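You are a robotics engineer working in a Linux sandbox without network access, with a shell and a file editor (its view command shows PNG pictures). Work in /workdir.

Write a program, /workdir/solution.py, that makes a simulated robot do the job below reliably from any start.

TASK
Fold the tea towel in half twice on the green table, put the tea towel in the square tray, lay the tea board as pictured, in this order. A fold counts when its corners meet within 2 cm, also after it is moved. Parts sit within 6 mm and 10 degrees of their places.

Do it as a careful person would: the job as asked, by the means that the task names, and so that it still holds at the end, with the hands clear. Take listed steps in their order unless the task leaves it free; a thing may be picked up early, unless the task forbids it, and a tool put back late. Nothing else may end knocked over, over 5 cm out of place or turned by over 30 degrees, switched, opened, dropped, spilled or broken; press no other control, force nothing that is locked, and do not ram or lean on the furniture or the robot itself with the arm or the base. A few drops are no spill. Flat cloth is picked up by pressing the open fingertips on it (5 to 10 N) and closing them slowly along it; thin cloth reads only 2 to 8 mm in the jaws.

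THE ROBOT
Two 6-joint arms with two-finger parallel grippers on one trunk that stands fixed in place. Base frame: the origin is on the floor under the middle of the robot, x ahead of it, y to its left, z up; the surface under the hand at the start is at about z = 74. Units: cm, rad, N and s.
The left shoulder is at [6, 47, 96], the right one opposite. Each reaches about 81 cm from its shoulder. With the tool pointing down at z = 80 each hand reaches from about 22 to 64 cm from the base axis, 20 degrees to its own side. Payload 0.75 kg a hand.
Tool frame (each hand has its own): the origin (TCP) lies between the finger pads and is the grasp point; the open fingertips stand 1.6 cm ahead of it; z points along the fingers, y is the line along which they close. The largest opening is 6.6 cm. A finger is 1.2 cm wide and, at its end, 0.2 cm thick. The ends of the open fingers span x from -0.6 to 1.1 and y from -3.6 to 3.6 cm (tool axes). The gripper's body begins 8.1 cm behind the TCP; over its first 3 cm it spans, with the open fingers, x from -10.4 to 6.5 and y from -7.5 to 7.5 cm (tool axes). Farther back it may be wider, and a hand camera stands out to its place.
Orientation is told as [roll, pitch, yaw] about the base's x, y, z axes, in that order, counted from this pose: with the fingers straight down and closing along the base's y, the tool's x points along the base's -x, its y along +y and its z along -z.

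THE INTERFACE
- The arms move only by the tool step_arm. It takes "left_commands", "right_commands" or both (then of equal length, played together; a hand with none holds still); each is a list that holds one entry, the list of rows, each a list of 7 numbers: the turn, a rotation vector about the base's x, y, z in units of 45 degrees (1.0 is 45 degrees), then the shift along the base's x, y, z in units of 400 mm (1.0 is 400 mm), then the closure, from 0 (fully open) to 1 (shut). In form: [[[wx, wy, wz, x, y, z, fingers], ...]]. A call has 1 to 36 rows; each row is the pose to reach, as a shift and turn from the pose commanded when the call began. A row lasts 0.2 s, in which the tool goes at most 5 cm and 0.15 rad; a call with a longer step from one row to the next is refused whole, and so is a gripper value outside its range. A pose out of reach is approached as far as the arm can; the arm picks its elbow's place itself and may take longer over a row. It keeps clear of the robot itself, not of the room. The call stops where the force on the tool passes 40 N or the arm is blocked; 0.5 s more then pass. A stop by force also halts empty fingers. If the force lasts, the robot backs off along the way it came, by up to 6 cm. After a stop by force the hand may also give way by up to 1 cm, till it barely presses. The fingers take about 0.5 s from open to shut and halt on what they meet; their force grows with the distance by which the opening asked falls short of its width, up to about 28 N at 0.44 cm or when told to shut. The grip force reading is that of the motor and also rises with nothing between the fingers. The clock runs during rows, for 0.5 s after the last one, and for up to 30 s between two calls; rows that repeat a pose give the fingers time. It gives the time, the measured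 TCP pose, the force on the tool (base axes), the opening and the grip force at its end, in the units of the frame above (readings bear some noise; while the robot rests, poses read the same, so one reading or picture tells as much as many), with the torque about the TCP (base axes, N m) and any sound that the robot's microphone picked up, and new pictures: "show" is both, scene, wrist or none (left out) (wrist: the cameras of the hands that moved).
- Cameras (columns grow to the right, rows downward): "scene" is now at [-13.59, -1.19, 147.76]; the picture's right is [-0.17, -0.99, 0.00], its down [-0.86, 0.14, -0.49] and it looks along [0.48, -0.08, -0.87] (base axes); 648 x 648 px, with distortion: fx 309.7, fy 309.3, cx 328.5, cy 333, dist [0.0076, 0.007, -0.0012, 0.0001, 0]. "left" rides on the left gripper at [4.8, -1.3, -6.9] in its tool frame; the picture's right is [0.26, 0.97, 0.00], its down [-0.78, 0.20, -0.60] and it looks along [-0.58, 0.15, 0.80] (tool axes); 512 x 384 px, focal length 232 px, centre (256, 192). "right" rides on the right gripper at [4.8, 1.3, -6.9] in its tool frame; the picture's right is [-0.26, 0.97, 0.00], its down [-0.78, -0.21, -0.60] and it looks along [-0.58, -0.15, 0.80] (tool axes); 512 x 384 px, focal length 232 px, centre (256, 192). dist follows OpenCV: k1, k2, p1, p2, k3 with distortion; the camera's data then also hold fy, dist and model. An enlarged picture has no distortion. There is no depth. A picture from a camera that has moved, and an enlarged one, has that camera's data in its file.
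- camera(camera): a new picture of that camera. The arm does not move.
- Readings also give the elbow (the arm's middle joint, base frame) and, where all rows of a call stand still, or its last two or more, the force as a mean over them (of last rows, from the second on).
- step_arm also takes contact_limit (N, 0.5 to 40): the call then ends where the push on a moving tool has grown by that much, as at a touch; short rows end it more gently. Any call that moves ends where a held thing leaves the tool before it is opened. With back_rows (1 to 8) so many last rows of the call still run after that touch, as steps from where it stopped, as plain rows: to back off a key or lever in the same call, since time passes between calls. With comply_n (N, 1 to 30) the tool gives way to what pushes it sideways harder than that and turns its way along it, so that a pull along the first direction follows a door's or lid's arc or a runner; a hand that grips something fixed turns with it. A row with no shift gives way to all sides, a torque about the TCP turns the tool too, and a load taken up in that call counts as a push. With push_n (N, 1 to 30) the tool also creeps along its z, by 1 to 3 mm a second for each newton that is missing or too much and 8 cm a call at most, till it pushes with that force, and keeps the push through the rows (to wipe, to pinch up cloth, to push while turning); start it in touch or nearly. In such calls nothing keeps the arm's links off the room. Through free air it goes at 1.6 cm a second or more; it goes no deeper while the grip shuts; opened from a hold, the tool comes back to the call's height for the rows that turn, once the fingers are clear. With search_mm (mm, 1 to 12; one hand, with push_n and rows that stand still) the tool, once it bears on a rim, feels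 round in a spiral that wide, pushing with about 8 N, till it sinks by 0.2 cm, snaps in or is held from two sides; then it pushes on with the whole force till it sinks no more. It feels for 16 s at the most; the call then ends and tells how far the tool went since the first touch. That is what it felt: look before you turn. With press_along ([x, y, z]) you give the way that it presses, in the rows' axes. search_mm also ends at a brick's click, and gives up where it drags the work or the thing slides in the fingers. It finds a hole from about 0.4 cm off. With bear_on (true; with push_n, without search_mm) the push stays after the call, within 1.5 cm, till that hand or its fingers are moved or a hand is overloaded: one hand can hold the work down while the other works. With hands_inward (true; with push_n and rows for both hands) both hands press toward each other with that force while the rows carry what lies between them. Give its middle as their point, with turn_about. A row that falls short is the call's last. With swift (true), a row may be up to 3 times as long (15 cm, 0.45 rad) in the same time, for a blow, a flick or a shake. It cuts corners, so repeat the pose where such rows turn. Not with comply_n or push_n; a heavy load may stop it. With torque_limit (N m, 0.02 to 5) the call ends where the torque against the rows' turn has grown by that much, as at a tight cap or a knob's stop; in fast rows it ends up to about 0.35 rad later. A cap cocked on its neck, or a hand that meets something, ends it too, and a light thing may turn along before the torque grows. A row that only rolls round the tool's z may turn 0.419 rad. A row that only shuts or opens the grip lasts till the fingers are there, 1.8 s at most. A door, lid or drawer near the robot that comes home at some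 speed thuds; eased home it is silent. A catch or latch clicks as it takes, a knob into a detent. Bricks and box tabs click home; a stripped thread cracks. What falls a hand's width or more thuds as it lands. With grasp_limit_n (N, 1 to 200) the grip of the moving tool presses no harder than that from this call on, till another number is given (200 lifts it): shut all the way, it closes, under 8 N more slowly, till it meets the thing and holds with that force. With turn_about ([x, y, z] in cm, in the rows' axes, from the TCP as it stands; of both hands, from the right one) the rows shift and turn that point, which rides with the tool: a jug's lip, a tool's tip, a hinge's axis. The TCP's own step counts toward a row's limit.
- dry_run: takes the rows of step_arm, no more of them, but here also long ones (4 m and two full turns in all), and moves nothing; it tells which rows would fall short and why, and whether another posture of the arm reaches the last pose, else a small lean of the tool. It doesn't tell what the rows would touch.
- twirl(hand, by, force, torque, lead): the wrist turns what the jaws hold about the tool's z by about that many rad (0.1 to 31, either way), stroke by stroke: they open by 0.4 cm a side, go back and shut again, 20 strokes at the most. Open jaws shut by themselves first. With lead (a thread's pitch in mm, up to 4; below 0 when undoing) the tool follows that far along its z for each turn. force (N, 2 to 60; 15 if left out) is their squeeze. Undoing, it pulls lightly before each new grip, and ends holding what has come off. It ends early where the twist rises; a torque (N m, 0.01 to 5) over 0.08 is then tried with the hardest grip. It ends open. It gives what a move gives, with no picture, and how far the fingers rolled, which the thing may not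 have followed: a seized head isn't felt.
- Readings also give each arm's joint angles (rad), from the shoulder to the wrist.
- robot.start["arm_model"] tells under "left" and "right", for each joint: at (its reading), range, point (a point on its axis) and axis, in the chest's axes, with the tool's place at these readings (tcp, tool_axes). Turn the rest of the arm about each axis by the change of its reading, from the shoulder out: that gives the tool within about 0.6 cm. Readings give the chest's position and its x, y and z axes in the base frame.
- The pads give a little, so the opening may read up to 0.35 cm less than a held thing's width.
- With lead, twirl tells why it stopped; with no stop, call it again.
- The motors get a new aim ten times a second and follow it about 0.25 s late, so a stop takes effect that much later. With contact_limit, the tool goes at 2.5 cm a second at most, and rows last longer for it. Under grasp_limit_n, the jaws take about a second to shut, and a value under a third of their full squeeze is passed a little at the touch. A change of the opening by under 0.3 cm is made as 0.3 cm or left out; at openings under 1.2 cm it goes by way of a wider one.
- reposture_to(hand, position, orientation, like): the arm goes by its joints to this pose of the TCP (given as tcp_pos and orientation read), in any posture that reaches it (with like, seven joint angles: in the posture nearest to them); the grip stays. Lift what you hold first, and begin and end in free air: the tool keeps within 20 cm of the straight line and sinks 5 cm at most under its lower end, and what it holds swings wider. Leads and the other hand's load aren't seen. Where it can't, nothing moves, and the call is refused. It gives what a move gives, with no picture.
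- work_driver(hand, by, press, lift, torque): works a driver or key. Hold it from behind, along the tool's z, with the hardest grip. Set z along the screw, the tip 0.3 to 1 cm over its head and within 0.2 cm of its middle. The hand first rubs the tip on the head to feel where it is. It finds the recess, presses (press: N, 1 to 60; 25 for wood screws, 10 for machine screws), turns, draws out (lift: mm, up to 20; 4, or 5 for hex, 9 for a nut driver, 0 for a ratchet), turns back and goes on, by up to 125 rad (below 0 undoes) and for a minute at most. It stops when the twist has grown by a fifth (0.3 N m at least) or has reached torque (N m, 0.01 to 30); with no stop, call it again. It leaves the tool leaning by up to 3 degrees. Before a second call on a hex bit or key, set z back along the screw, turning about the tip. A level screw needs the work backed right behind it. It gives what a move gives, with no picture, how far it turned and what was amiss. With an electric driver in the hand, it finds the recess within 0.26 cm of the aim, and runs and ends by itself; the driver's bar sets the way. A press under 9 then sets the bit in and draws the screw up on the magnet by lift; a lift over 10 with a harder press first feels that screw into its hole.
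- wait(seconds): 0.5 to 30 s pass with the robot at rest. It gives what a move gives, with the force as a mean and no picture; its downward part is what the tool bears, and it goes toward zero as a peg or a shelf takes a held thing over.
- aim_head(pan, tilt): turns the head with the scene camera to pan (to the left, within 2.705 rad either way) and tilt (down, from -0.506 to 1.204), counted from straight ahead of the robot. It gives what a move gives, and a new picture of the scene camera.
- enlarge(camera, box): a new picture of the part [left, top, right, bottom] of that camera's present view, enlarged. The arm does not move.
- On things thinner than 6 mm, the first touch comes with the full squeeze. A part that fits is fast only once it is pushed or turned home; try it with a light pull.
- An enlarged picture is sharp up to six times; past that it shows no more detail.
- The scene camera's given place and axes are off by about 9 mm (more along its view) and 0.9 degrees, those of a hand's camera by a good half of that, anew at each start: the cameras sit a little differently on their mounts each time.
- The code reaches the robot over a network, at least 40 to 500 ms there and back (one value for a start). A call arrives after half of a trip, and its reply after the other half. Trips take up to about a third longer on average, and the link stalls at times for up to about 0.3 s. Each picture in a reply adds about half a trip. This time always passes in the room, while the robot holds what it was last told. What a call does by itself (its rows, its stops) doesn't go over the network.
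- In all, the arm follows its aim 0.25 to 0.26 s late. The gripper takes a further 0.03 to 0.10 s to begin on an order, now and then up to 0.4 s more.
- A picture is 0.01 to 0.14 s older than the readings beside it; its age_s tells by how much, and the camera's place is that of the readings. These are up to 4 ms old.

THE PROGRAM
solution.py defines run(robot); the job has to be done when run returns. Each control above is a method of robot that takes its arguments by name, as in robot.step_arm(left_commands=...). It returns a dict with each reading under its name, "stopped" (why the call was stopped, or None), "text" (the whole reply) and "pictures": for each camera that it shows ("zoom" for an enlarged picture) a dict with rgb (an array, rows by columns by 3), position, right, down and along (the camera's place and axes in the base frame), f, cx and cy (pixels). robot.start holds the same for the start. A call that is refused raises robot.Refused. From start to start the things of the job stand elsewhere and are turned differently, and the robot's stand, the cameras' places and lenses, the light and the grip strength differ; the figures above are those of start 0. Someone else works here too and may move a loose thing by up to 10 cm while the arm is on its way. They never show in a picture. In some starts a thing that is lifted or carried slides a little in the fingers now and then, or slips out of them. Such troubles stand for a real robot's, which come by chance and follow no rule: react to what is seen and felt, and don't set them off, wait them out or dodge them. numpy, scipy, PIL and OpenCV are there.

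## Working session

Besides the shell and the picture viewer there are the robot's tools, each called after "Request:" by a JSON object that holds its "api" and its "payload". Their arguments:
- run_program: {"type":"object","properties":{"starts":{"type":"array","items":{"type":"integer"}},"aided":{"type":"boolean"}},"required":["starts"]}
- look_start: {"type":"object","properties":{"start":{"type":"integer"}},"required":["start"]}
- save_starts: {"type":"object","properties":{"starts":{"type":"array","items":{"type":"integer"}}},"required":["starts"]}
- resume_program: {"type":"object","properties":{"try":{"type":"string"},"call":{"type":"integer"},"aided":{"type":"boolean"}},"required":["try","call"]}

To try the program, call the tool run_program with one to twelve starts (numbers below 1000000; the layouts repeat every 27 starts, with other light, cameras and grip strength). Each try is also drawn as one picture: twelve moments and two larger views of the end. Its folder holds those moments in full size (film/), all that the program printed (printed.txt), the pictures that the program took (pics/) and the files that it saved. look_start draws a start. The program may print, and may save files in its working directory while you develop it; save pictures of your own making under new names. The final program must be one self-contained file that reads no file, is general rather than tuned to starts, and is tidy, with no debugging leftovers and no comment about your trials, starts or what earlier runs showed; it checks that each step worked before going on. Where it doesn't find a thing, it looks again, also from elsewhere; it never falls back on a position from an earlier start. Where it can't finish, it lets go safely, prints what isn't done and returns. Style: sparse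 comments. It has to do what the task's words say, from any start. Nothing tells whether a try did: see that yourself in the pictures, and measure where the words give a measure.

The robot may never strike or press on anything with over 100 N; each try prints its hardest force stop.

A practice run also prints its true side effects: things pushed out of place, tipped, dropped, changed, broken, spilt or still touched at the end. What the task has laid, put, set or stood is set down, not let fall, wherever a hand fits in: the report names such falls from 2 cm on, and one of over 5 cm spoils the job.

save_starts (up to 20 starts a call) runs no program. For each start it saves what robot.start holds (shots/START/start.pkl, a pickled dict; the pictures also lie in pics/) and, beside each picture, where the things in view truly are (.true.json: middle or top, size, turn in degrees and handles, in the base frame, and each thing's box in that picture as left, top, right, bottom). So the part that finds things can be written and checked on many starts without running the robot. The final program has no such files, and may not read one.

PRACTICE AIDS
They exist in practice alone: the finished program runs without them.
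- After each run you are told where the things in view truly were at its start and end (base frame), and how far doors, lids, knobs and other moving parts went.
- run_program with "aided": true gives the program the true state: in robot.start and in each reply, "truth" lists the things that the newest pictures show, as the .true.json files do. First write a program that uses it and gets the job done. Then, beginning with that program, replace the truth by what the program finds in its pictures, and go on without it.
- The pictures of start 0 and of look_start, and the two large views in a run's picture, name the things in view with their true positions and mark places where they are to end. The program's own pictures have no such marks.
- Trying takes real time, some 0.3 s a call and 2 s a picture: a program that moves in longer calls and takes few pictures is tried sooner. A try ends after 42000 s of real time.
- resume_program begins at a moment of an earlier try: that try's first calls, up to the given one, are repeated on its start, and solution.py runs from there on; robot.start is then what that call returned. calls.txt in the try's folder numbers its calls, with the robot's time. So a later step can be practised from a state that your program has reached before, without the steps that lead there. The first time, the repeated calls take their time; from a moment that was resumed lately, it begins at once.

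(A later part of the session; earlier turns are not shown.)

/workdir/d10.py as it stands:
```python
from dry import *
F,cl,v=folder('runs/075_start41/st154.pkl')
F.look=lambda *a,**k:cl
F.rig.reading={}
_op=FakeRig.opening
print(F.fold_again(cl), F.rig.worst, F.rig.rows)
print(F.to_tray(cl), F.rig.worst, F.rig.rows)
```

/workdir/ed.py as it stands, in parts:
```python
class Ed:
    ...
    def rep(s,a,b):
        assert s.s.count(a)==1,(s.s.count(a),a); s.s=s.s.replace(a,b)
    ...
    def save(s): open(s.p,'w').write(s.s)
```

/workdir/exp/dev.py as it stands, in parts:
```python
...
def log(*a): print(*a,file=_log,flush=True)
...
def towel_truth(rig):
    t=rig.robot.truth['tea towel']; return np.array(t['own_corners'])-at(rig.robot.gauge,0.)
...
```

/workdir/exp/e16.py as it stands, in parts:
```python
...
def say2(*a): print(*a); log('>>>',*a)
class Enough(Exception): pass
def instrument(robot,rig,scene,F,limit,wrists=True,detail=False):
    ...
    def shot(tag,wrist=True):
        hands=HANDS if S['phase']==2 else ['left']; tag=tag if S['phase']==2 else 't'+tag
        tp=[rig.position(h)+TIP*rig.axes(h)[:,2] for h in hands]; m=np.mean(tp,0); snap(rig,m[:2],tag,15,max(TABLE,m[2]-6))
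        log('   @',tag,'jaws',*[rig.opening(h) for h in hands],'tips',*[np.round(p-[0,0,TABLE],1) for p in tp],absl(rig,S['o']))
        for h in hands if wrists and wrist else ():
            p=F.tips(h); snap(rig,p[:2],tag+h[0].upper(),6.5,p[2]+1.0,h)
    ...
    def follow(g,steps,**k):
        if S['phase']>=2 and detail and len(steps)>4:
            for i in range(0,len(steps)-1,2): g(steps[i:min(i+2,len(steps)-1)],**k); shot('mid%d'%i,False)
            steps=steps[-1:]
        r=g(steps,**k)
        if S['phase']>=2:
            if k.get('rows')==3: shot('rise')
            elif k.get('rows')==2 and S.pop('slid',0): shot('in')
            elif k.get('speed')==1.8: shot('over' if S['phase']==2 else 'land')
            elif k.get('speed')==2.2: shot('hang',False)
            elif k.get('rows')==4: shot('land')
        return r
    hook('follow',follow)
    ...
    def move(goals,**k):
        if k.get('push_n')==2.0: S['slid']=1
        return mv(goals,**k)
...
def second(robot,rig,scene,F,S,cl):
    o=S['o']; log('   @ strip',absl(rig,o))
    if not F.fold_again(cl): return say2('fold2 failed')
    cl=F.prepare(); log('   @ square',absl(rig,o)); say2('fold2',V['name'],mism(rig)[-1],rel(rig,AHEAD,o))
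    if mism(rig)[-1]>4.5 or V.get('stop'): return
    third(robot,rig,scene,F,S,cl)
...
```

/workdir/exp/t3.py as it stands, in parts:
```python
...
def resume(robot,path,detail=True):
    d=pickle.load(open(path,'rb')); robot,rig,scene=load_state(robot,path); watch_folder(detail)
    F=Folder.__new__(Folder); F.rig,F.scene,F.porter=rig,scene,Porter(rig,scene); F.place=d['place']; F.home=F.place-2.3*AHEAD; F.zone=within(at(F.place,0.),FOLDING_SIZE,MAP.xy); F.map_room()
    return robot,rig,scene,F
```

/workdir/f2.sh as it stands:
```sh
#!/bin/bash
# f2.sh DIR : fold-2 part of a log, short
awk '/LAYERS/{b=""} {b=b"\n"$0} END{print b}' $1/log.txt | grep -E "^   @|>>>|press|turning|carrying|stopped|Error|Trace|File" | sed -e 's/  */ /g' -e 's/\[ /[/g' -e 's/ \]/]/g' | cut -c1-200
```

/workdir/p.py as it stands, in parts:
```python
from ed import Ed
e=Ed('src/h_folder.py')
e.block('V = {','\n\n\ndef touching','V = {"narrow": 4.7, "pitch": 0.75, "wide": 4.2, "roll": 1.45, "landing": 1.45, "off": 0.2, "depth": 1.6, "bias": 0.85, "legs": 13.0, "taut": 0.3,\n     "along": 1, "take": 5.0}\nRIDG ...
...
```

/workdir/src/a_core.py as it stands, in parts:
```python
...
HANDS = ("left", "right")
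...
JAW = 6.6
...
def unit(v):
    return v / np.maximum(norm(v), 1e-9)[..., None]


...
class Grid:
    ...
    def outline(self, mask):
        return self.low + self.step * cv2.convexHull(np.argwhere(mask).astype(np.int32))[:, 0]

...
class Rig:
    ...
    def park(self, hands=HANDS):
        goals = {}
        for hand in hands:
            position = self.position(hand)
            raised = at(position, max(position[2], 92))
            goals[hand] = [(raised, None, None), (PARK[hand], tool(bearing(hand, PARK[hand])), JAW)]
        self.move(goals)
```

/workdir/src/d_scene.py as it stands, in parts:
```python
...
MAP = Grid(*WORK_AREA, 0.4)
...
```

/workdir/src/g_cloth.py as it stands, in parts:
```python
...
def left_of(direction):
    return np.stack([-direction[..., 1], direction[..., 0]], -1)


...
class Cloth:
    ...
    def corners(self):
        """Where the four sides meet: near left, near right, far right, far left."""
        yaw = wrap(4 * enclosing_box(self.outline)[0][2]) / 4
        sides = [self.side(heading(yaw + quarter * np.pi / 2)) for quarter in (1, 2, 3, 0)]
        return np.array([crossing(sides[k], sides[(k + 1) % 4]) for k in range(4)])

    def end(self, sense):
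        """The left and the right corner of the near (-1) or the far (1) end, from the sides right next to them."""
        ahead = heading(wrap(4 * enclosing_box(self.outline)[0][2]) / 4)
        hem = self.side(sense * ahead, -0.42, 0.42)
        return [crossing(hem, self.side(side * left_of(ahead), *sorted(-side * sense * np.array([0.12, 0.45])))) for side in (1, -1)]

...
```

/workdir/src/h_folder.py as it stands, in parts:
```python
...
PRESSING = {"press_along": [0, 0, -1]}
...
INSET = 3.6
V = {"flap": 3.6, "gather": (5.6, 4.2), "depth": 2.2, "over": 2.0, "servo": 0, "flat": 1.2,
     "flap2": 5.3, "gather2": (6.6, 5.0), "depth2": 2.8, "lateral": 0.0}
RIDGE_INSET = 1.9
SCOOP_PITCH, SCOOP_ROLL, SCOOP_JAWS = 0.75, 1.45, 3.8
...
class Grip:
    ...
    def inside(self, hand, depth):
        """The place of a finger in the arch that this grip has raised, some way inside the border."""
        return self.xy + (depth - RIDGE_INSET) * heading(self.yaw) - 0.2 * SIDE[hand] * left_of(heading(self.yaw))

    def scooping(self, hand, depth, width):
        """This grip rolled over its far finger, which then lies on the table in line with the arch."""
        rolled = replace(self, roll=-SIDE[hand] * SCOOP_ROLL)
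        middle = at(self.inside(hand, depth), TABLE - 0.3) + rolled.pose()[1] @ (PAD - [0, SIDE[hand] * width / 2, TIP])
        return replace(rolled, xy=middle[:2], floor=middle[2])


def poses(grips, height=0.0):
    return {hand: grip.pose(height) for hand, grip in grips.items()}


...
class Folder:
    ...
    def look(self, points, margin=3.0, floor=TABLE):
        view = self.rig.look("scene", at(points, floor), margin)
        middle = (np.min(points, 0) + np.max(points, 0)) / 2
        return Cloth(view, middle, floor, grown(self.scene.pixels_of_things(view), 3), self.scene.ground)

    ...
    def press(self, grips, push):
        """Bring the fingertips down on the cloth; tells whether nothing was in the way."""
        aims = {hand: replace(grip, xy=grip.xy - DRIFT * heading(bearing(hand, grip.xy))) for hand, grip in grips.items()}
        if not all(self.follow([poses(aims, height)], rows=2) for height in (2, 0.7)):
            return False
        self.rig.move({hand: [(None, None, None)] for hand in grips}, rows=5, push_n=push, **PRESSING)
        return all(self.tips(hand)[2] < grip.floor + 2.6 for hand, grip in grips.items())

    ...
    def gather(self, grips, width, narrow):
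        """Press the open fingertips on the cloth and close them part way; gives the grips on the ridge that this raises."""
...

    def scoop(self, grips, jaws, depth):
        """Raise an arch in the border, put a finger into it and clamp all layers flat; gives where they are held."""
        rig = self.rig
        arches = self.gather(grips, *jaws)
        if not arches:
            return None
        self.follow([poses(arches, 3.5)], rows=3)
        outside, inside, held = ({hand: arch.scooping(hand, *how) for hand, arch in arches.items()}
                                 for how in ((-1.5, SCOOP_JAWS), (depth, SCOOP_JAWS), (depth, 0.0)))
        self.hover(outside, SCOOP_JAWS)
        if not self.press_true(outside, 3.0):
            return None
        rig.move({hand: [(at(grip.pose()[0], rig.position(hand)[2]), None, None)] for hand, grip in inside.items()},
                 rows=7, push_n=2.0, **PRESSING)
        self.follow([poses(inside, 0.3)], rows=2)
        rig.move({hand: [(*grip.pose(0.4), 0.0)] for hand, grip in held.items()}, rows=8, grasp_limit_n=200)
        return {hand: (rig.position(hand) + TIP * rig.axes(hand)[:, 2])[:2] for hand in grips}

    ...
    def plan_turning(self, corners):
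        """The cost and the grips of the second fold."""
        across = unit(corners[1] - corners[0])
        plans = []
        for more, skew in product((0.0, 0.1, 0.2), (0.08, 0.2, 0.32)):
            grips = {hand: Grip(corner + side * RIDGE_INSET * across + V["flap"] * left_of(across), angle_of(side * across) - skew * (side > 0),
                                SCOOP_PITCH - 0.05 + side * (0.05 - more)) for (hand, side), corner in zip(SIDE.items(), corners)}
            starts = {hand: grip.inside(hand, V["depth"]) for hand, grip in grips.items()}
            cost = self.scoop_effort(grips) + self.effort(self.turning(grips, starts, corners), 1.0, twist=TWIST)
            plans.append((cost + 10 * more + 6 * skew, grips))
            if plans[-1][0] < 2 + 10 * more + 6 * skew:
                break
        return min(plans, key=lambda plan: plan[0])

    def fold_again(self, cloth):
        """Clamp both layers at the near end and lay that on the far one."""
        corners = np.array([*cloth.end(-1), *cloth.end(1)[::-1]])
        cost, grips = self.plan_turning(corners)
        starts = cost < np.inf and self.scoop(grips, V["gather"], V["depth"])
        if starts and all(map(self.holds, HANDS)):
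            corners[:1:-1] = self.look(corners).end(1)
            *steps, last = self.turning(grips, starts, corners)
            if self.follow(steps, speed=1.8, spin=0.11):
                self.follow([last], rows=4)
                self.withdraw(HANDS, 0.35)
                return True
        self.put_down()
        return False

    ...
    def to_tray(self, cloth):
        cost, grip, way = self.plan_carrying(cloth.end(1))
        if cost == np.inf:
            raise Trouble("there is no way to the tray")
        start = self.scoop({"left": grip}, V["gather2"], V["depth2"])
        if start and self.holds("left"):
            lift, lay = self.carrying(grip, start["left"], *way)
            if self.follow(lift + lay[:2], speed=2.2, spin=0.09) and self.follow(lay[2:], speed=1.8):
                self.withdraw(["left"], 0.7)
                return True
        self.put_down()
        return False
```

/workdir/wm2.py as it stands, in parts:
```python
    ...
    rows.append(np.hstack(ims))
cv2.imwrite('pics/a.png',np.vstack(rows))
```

```bash
cd /workdir && cat > wm3.py <<'E'
# wm3.py DIR cols tags... : grid of tagged snaps of one run dir
import sys,glob,cv2,numpy as np,os
d=sys.argv[1]; C=int(sys.argv[2]); W=int(os.environ.get('W',400)); H=W*3//4; ims=[]
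for t in sys.argv[3:]:
    f=sorted(glob.glob(f'runs/{d}/s*_{t}.png')) or sorted(glob.glob(f'runs/{d}/{t}.png'))
    if not f: ims.append(np.zeros((H,W,3),np.uint8)); continue
    im=cv2.imread(f[int(os.environ.get('K',0))%len(f)]); h,w=im.shape[:2]
    if t[-1] in 'LRw': im=np.uint8(255*(im[::-1,::-1][h//8:7*h//8,w//8:7*w//8]/255)**.5)
    else: im=im[h//8:7*h//8]
    im=cv2.resize(im,(W,H),interpolation=cv2.INTER_AREA); cv2.putText(im,t,(5,16),0,.55,(0,255,255),2); ims.append(im)
while len(ims)%C: ims.append(np.zeros((H,W,3),np.uint8))
cv2.imwrite('pics/a.png',np.vstack([np.hstack(ims[i:i+C]) for i in range(0,len(ims),C)]))
E
W=400 python3 wm3.py 076_start41 4 gathL riseL inL tookL gathR riseR inR tookR took mid0 mid2 mid4 over land s216 landR
```

```text
(no output)
```

View /workdir/pics/a.png

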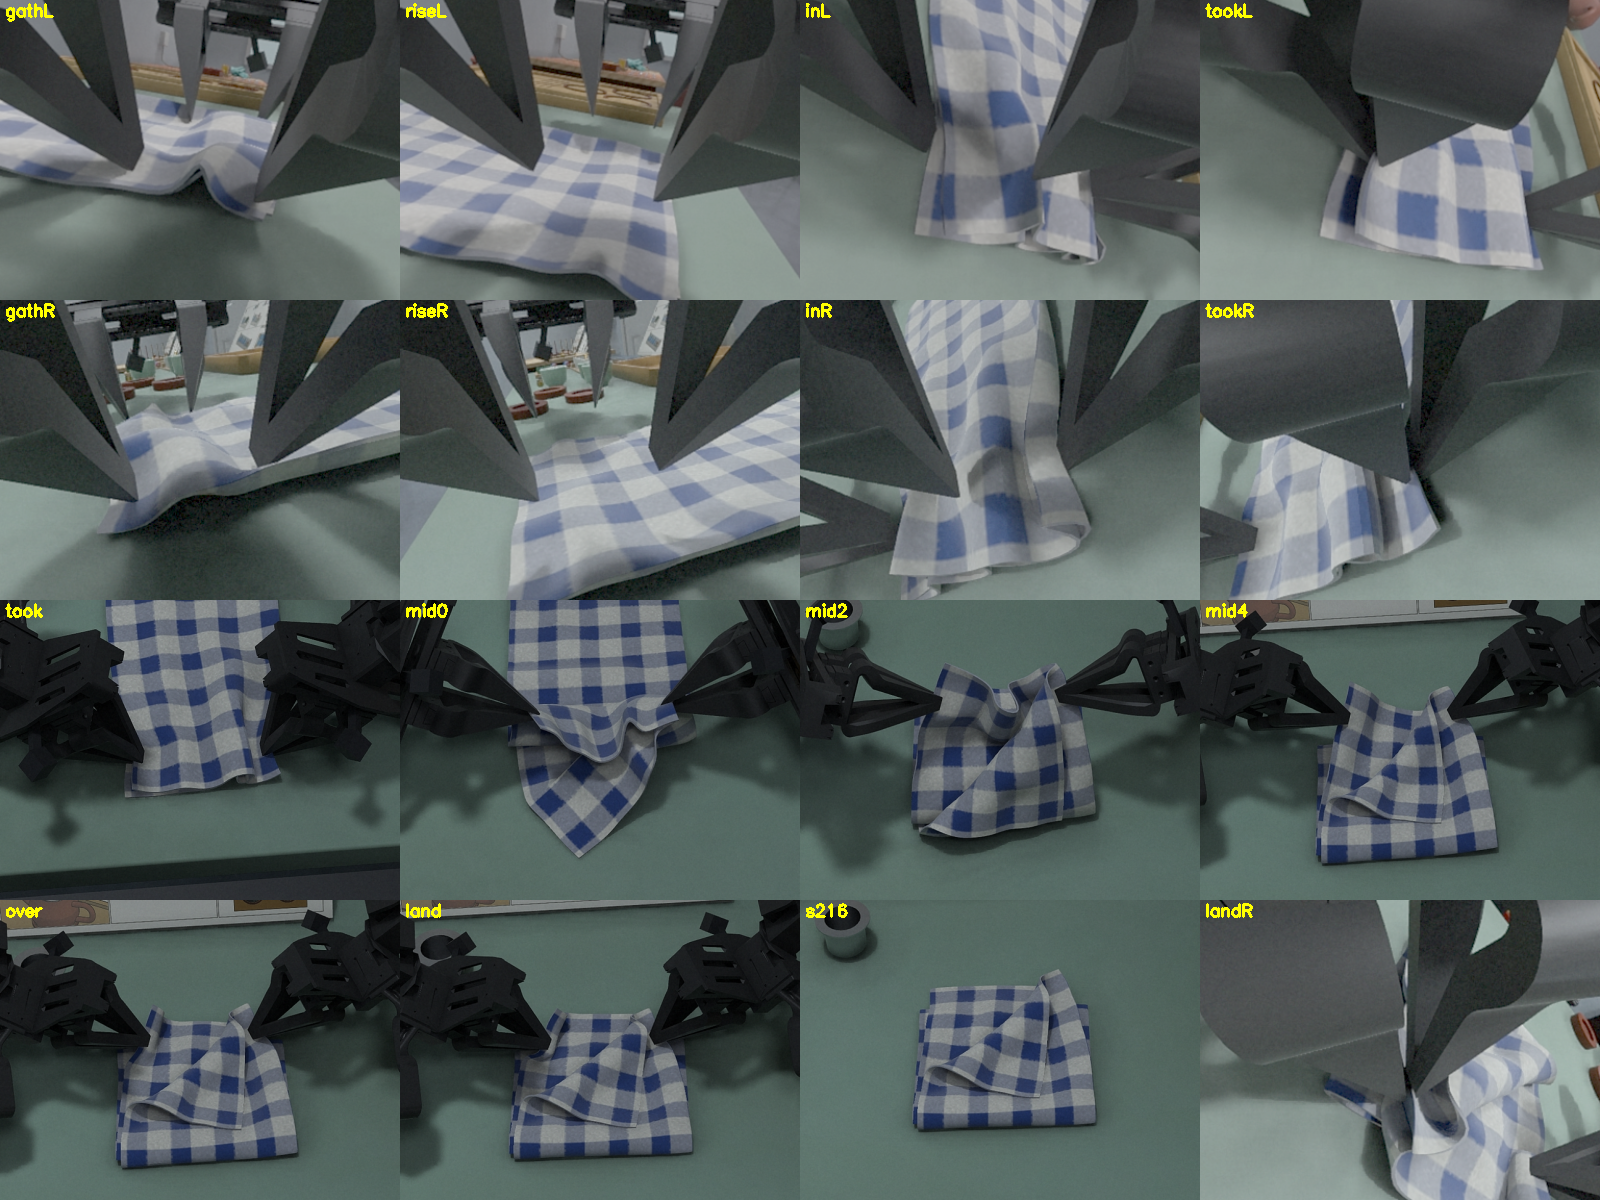

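```bash
cd /workdir && cat ed.py && python3 - <<'E'
from ed import Ed
e=Ed('src/h_folder.py')
e.rep('''V = {"flap": 3.6, "gather": (5.6, 4.2),''','''V = {"entry": 8.9, "flap": 3.0, "gather": (6.6, 5.0),''')
e.rep('''    def scoop(self, grips, jaws, depth):
        """Raise an arch in the border, put a finger into it and clamp all layers flat; gives where they are held."""''','''    def scoop(self, grips, jaws, depth, run):
        """Raise an arch in the border, put a finger into it, run that along and clamp all layers flat; gives where they are held."""''')
e.rep('''        outside, inside, held = ({hand: arch.scooping(hand, *how) for hand, arch in arches.items()}
                                 for how in ((-1.5, SCOOP_JAWS), (depth, SCOOP_JAWS), (depth, 0.0)))
''','''        outside, inside, there, held = ({hand: replace(arch, xy=arch.xy + part * run).scooping(hand, *how) for hand, arch in arches.items()}
                                        for part, *how in ((0, -1.5, SCOOP_JAWS), (0, depth, SCOOP_JAWS), (1, depth, SCOOP_JAWS), (1, depth, 0.0)))
''')
e.rep('''        self.follow([poses(inside, 0.3)], rows=2)
''','''        self.follow([poses(inside, 0.3)], rows=2)
        self.follow([poses(there, 0.3)], speed=0.7)
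''')
e.rep('''side * RIDGE_INSET * across + V["flap"] * left_of(across), angle_of''','''side * RIDGE_INSET * across + V["entry"] * left_of(across), angle_of''')
e.rep('''            starts = {hand: grip.inside(hand, V["depth"]) for hand, grip in grips.items()}
''','''            starts = {hand: grip.inside(hand, V["depth"]) + (V["flap"] - V["entry"]) * left_of(across) for hand, grip in grips.items()}
''')
e.rep('''self.scoop(grips, V["gather"], V["depth"])''','''self.scoop(grips, V["gather"], V["depth"], (V["flap"] - V["entry"]) * left_of(unit(corners[1] - corners[0])))''')
e.rep('''V["gather2"], V["depth2"])
''','''V["gather2"], V["depth2"], np.zeros(2))
''')
e.save()
e=Ed('exp/e16.py')
e.rep('''            elif k.get('rows')==4: shot('land')''','''            elif k.get('rows')==4: shot('land')
            elif k.get('speed')==0.7: shot('run')''')
e.save()
E
cat > exp/r17.py <<'E'
def run(robot):
    robot,rig,scene,F=resume(robot,'/workdir/runs/075_start41/st154.pkl',False); S=instrument(robot,rig,scene,F,1e9,detail=True); S['o']=[3,0,1,2]
    V.update(name='a')
    try:
        cl=F.look(MAP.outline(scene.towel)); corners=np.array([*cl.end(-1),*cl.end(1)[::-1]])
        for entry in (5.3,7.1):
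            V['entry']=entry; S['phase']=2; x0=towel_truth(rig)[0,0]; _,g=F.plan_turning(corners); ar=F.gather(g,*V['gather']); F.follow([poses(ar,3.5)],rows=3); S['phase']=0
            d=towel_truth(rig)[0,0]-x0; log('>>> entry',entry,'stays',d)
            if d>1.0:
                F.press(ar,5.0); rig.move({h:[(None,None,JAW)] for h in HANDS},rows=4,push_n=5.0,**PRESSING); F.follow([poses(ar,3.5)],rows=2); break
        else: V['entry']=8.9
        rig.park(); cl=F.look(MAP.outline(scene.towel))
        second(robot,rig,scene,F,S,cl)
    except Trouble as e: say2('trouble',e)
    except Exception: log(traceback.format_exc()); print('crash')
E
python3 d10.py && ./build.sh exp/t3.py exp/e16.py exp/r17.py
```

```text
class Ed:
    def __init__(s,p): s.p=p; s.s=open(p).read()
    def rep(s,a,b):
        assert s.s.count(a)==1,(s.s.count(a),a); s.s=s.s.replace(a,b)
    def block(s,start,end,new):
        i=s.s.index(start); j=s.s.index(end,i) if end else len(s.s); s.s=s.s[:i]+new+s.s[j:]
    def save(s): open(s.p,'w').write(s.s)
True 1.264295944603707 177
True 1.264295944603707 331
```

Request:
{"api": "resume_program", "payload": {"try": "075_start41", "call": 154, "aided": true}}

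```text
start 41: the program ran to its end; ended at 503 s after 149 calls; force stops 0; side effects: none; picture: runs/077_start41/film.png
truly, at the start (base frame, cm): tea towel middle [50.2, -4.2, 75.9], its own corners [[45.4, 4.7, 74.1], [46.4, -7.1, 74.1], [57.8, -11.9, 74.1], [59.2, 6.2, 74.1]], 34% lying open; green table top [58.8, 25.0, 74.0], turned 90.0 degrees; basket top [56.6, 32.5, 74.5], turned -88.0 degrees; bamboo tea board middle [43.8, -33.5, 75.1], turned -90.0 degrees; cup stand middle [32.3, 32.1, 74.6], turned -50.0 degrees; celadon cup middle [33.9, 41.7, 76.0], turned 36.0 degrees; cup stand middle [35.4, 7.6, 74.6], turned -57.0 degrees; celadon cup middle [41.1, 33.0, 76.0], turned -87.0 degrees; cup stand middle [28.7, 20.9, 74.6], turned -93.0 degrees; celadon cup middle [50.2, 12.6, 76.0], turned 129.0 degrees; small clay pot middle [72.6, -35.0, 76.8], turned 148.0 degrees; steel infuser middle [64.6, 11.3, 75.8], turned 162.0 degrees; clay lid middle [51.5, -14.4, 75.5], turned 83.0 degrees; square tray middle [56.6, 32.5, 75.5], turned -88.0 degrees
truly, at the end (base frame, cm): tea towel middle [56.1, 32.4, 74.9], its own corners [[65.6, 36.5, 74.8], [62.2, 37.4, 74.6], [62.5, 37.7, 74.6], [65.8, 36.6, 74.6]], 29% lying open; green table top [58.8, 25.0, 74.0], turned 90.0 degrees; basket top [56.6, 32.5, 74.5], turned -88.0 degrees; bamboo tea board middle [43.8, -33.5, 75.1], turned -90.0 degrees; cup stand middle [32.3, 32.1, 74.6], turned -50.0 degrees; celadon cup middle [33.9, 41.7, 76.0], turned 36.0 degrees; cup stand middle [36.8, 23.6, 74.6], turned -47.0 degrees; celadon cup middle [41.1, 33.0, 76.0], turned -87.0 degrees; cup stand middle [28.7, 20.9, 74.6], turned -93.0 degrees; celadon cup middle [41.4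, 40.3, 76.0], turned 133.0 degrees; small clay pot middle [72.6, -35.0, 76.8], turned 148.0 degrees; steel infuser middle [64.6, 11.3, 75.8], turned 162.0 degrees; clay lid middle [63.0, -40.3, 75.5], turned 49.0 degrees; thumb nut middle [30.8, 48.0, 74.5], turned -90.0 degrees; thumb nut middle [35.8, 48.0, 74.5], turned -90.0 degrees; thumb nut middle [30.8, 53.0, 74.5], turned -90.0 degrees
fold2 a 3.5 A(1.7,-0.5,z0.3) T(1.6,0.2,z0.1) U(-1.7,0.3,z0.2) B(-1.5,0.1,z0.1) top 2.1
tray 3.7 A(1.6,-0.3,z0.8) T(1.8,-0.1,z0.6) U(-1.6,0.4,z0.6) B(-1.9,0.0,z0.6) top 2.3
```

```bash
cd /workdir; ./f2.sh runs/077_start41; K=-1 W=400 python3 wm3.py 077_start41 4 riseL inL runL tookL riseR inR runR tookR took mid0 mid2 mid4 over land overL landL
```

```text
 turning 2.2 [[28.7, 5.0], [28.7, -9.1], [57.0, -9.6], [57.4, 4.6]]
 press [-0.07 -0.01 0.54] [0.05 -0.09 0.57]
 @ gath jaws 4.87 4.84 tips [33.8 2.6 0.9] [34.1 -6.8 0.9] A(29.2,4.0,z0.1) T(29.6,4.7,z0.4) U(56.3,5.0,z0.2) B(56.5,4.8,z0.1)
 @ rise jaws 4.84 4.84 tips [33.7 2.9 3.8] [33.8 -7. 3.7] A(28.3,4.2,z0.1) T(28.1,4.8,z0.3) U(56.3,5.0,z0.2) B(56.4,4.8,z0.1)
>>> entry 5.3 stays 0.0
 turning 2.2 [[28.7, 5.0], [28.7, -9.1], [57.0, -9.6], [57.4, 4.6]]
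 press [-0.18 0.39 0.51] [-0.07 -0.1 0.53]
 press [-0.09 0.19 0.54]
 @ gath jaws 4.84 4.84 tips [35.9 2.4 0.9] [36. -6.7 0.8] A(29.5,4.3,z0.1) T(29.6,4.8,z0.5) U(55.9,5.1,z0.2) B(56.1,4.9,z0.1)
 @ rise jaws 4.84 5.12 tips [35.5 3.1 3.3] [35.7 -7. 3.6] A(28.4,4.3,z0.1) T(28.2,4.8,z0.4) U(55.9,5.0,z0.2) B(56.0,4.8,z0.1)
>>> entry 7.1 stays 0.09999999999999787
 @ strip A(28.4,4.3,z0.1) T(28.2,4.8,z0.4) U(55.9,5.0,z0.2) B(56.0,4.8,z0.1)
 turning 1.0 [[28.2, 4.7], [28.3, -9.4], [56.3, -9.3], [56.4, 4.9]]
 press [-0.47 0.38 0.52] [-0.02 -0.08 0.55]
 press [0.02 0.17 0.52]
 press [-0.09 0.22 0.51]
 @ gath jaws 4.84 4.9 tips [37.2 2.4 0.9] [37.3 -6.9 0.8] A(29.6,4.5,z0.1) T(29.3,4.9,z0.4) U(55.7,5.0,z0.2) B(55.8,4.9,z0.1)
 @ rise jaws 5.12 4.87 tips [37.1 2.7 3.4] [37.1 -7.1 3.6] A(28.6,4.6,z0.1) T(28.1,5.0,z0.4) U(55.7,5.0,z0.2) B(55.8,4.9,z0.1)
 press [-0.08 0.37 0.55] [-0.15 -0.39 0.6]
 press [-0.18 -0.38 0.6]
 @ in jaws 3.91 3.88 tips [36.9 1.2 1.6] [37.1 -5.7 1.4] A(28.7,4.5,z0.1) T(28.5,4.7,z0.3) U(55.6,5.1,z0.2) B(55.8,4.9,z0.1)
 @ run jaws 3.91 3.88 tips [30.8 1.1 1.6] [30.4 -5.3 1.4] A(27.2,4.1,z0.3) T(27.1,4.4,z0.9) U(55.3,5.1,z0.2) B(55.4,4.9,z0.1)
 @ took jaws 0.22 0.22 tips [30.6 1.7 0.7] [30.5 -6.4 0.7] A(27.2,3.7,z1.0) T(27.1,3.6,z2.4) U(55.2,5.1,z0.2) B(55.4,4.9,z0.1)
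 @ mid0 jaws 0.22 0.22 tips [36.8 2. 6.1] [36.9 -6.5 6.1] A(33.7,2.4,z8.3) T(34.3,3.1,z9.3) U(55.2,5.1,z0.2) B(55.4,4.9,z0.1)
 @ mid2 jaws 0.22 0.22 tips [46.2 1.9 10.1] [46.3 -6.5 9.9] A(47.7,2.0,z13.6) T(48.1,3.6,z13.2) U(55.3,5.1,z0.2) B(55.4,4.9,z0.1)
 @ mid4 jaws 0.22 0.22 tips [55.3 1.8 3.7] [55.5 -6.2 4.] A(58.0,1.7,z6.5) T(57.9,3.6,z6.1) U(55.3,5.1,z0.2) B(55.4,4.9,z0.1)
 @ over jaws 0.22 0.22 tips [55.3 1.8 1.8] [55.9 -6. 1.6] A(58.2,1.5,z4.4) T(58.0,3.4,z4.2) U(55.2,5.1,z0.2) B(55.4,5.0,z0.1)
 @ land jaws 0.22 0.22 tips [53.4 1.8 1.2] [53.7 -6. 1.5] A(56.3,1.5,z3.7) T(56.1,3.4,z3.6) U(53.5,5.0,z0.2) B(53.7,4.9,z0.1)
 @ square A(56.9,4.3,z0.3) T(56.8,5.0,z0.1) U(53.5,5.1,z0.2) B(53.7,4.9,z0.1)
>>> fold2 a 3.5 A(1.7,-0.5,z0.3) T(1.6,0.2,z0.1) U(-1.7,0.3,z0.2) B(-1.5,0.1,z0.1) top 2.1
 carrying -1.9 0.75 -1.54 [-0.18 0. 18.]
 press [-0.1 0.18 0.68]
 @ tgath jaws 4.87 tips [52.2 2.2 1.] A(57.3,3.6,z0.3) T(57.3,4.1,z0.1) U(54.1,4.2,z0.3) B(54.3,4.1,z0.1)
 @ trise jaws 4.84 tips [51.8 2.6 2.8] A(57.5,3.7,z0.3) T(57.7,4.2,z0.1) U(54.3,4.5,z0.2) B(54.5,4.4,z0.1)
 press [-0.11 0.23 0.55]
 @ tin jaws 3.94 tips [51.8 -0. 1.5] A(57.9,1.9,z0.3) T(58.0,2.3,z0.1) U(54.5,2.6,z0.7) B(54.1,2.3,z0.1)
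 @ trun jaws 3.94 tips [51.8 -0. 1.5] A(57.9,1.9,z0.3) T(58.0,2.3,z0.1) U(54.5,2.6,z0.7) B(54.1,2.3,z0.1)
 @ ttook jaws 0.37 tips [52.1 1. 0.9] A(58.4,2.4,z1.1) T(58.5,2.8,z0.4) U(55.0,2.9,z1.6) B(53.5,2.5,z1.1)
 @ tmid0 jaws 0.37 tips [51.2 -1. 9.2] A(56.8,1.6,z9.4) T(55.9,2.7,z8.5) U(53.6,1.1,z9.5) B(52.2,1.1,z8.2)
 @ tmid2 jaws 0.37 tips [49.9 20.3 20.9] A(56.0,21.6,z21.5) T(56.3,21.7,z20.9) U(52.8,21.9,z21.3) B(50.9,22.5,z20.0)
 @ thang jaws 0.37 tips [49.9 20.5 21.] A(56.0,21.8,z21.6) T(56.3,21.9,z21.0) U(52.8,22.1,z21.4) B(51.0,22.7,z20.0)
 @ tmid0 jaws 0.37 tips [52.7 25.5 11.7] A(58.6,26.9,z12.2) T(58.9,27.2,z11.7) U(55.4,27.1,z12.0) B(53.7,27.5,z10.4)
 @ tmid2 jaws 0.37 tips [57. 33. 5.6] A(62.9,34.4,z5.4) T(62.3,35.4,z4.1) U(59.9,34.6,z5.9) B(58.0,34.9,z3.8)
 @ tmid4 jaws 0.37 tips [58. 34.9 2.9] A(64.2,35.4,z3.0) T(63.7,36.2,z1.2) U(61.0,36.3,z3.6) B(58.9,36.5,z0.7)
 @ tland jaws 0.37 tips [58.8 36. 1.7] A(65.1,36.2,z2.1) T(65.3,36.6,z1.4) U(61.8,37.2,z2.6) B(60.5,37.2,z1.9)
>>> tray 3.7 A(1.6,-0.3,z0.8) T(1.8,-0.1,z0.6) U(-1.6,0.4,z0.6) B(-1.9,0.0,z0.6) top 2.3
```

View /workdir/pics/a.png

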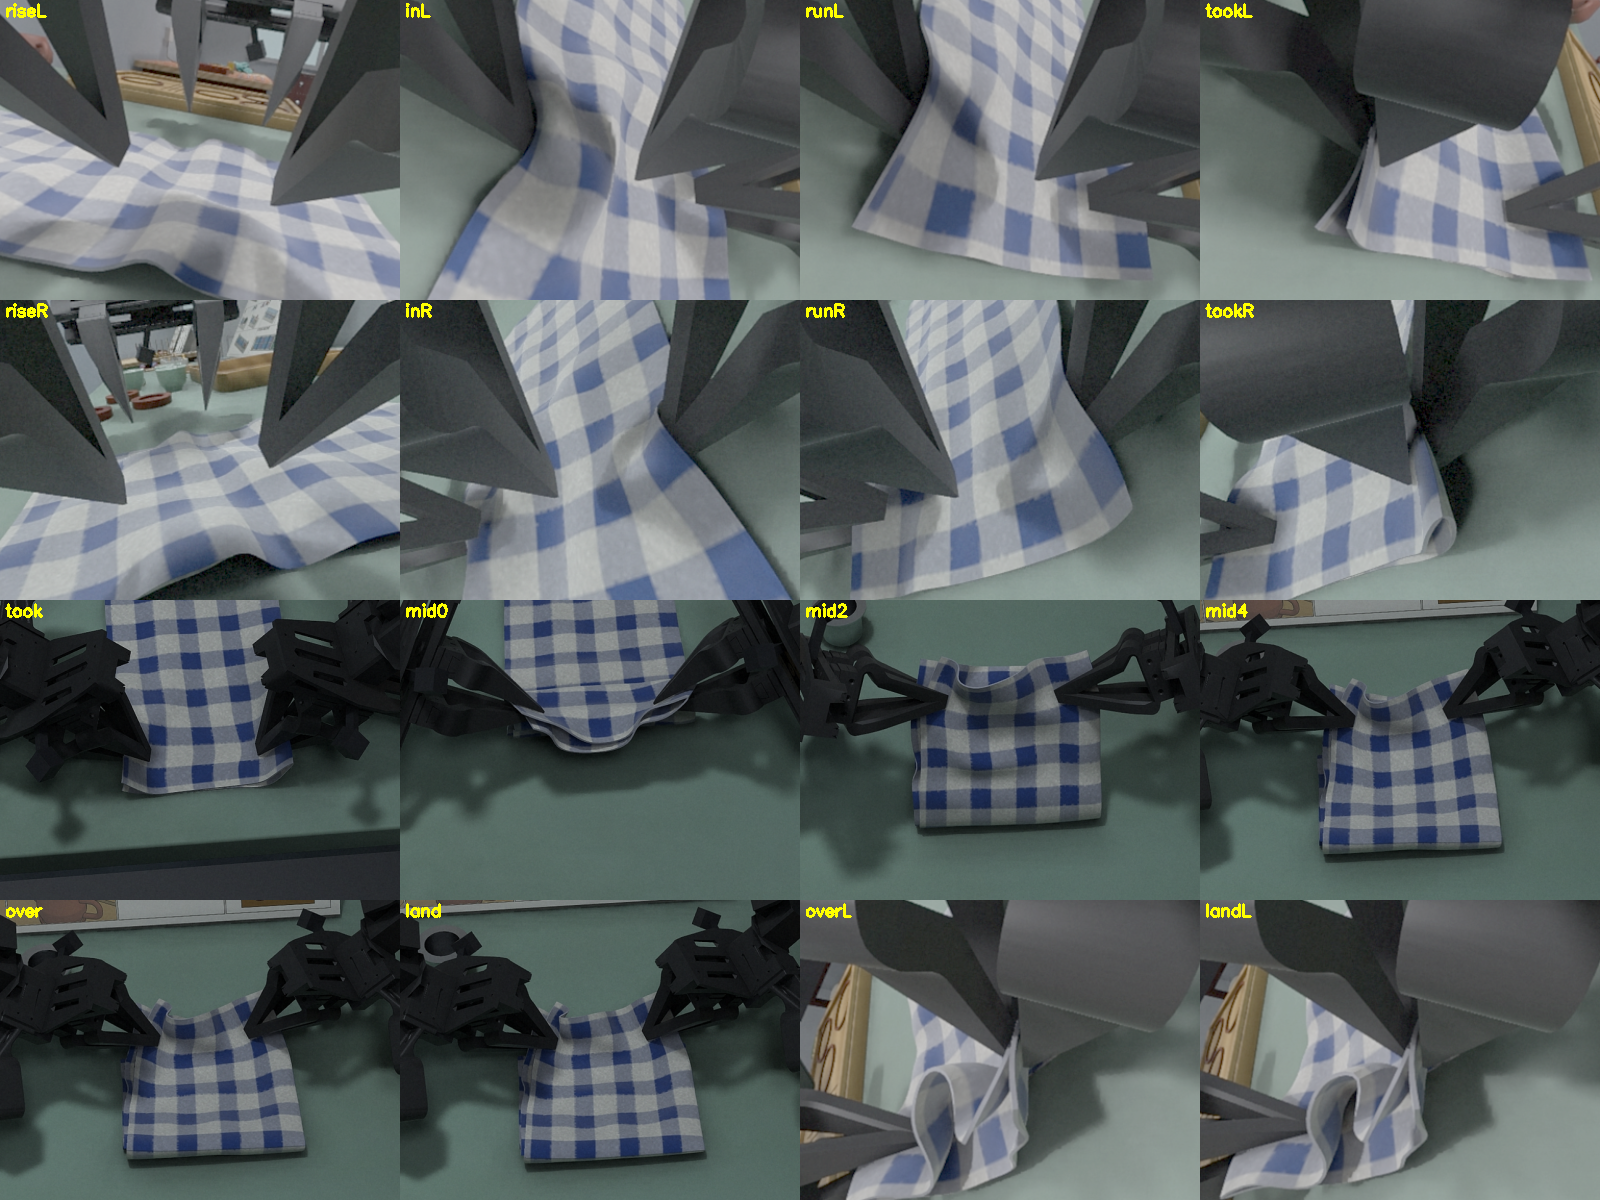

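```bash
cd /workdir && ls runs/077_start41 | grep png | tr '\n' ' ' | cut -c1-1500; K=-1 W=400 python3 wm3.py 077_start41 4 tgathL triseL tinL ttookL tgath ttook thang tmid2 tmid4 tland tlandL w
```

```text
film.png s155.png s161_gath.png s162_gathL.png s163_gathR.png s165_rise.png s166_riseL.png s167_riseR.png s177_gath.png s178_gathL.png s179_gathR.png s181_rise.png s182_riseL.png s183_riseR.png s185.png s199_gath.png s200_gathL.png s201_gathR.png s203_rise.png s204_riseL.png s205_riseR.png s216_in.png s217_inL.png s218_inR.png s220_run.png s221_runL.png s222_runR.png s224_took.png s225_tookL.png s226_tookR.png s227.png s229_mid0.png s231_mid2.png s233_mid4.png s235_over.png s236_overL.png s237_overR.png s239_land.png s240_landL.png s241_landR.png s250.png s257_tgath.png s258_tgathL.png s260_trise.png s261_triseL.png s268_tin.png s269_tinL.png s271_trun.png s272_trunL.png s274_ttook.png s275_ttookL.png s277_tmid0.png s279_tmid2.png s281_thang.png s283_tmid0.png s285_tmid2.png s287_tmid4.png s289_tland.png s290_tlandL.png s299.png s302_w.png 
```

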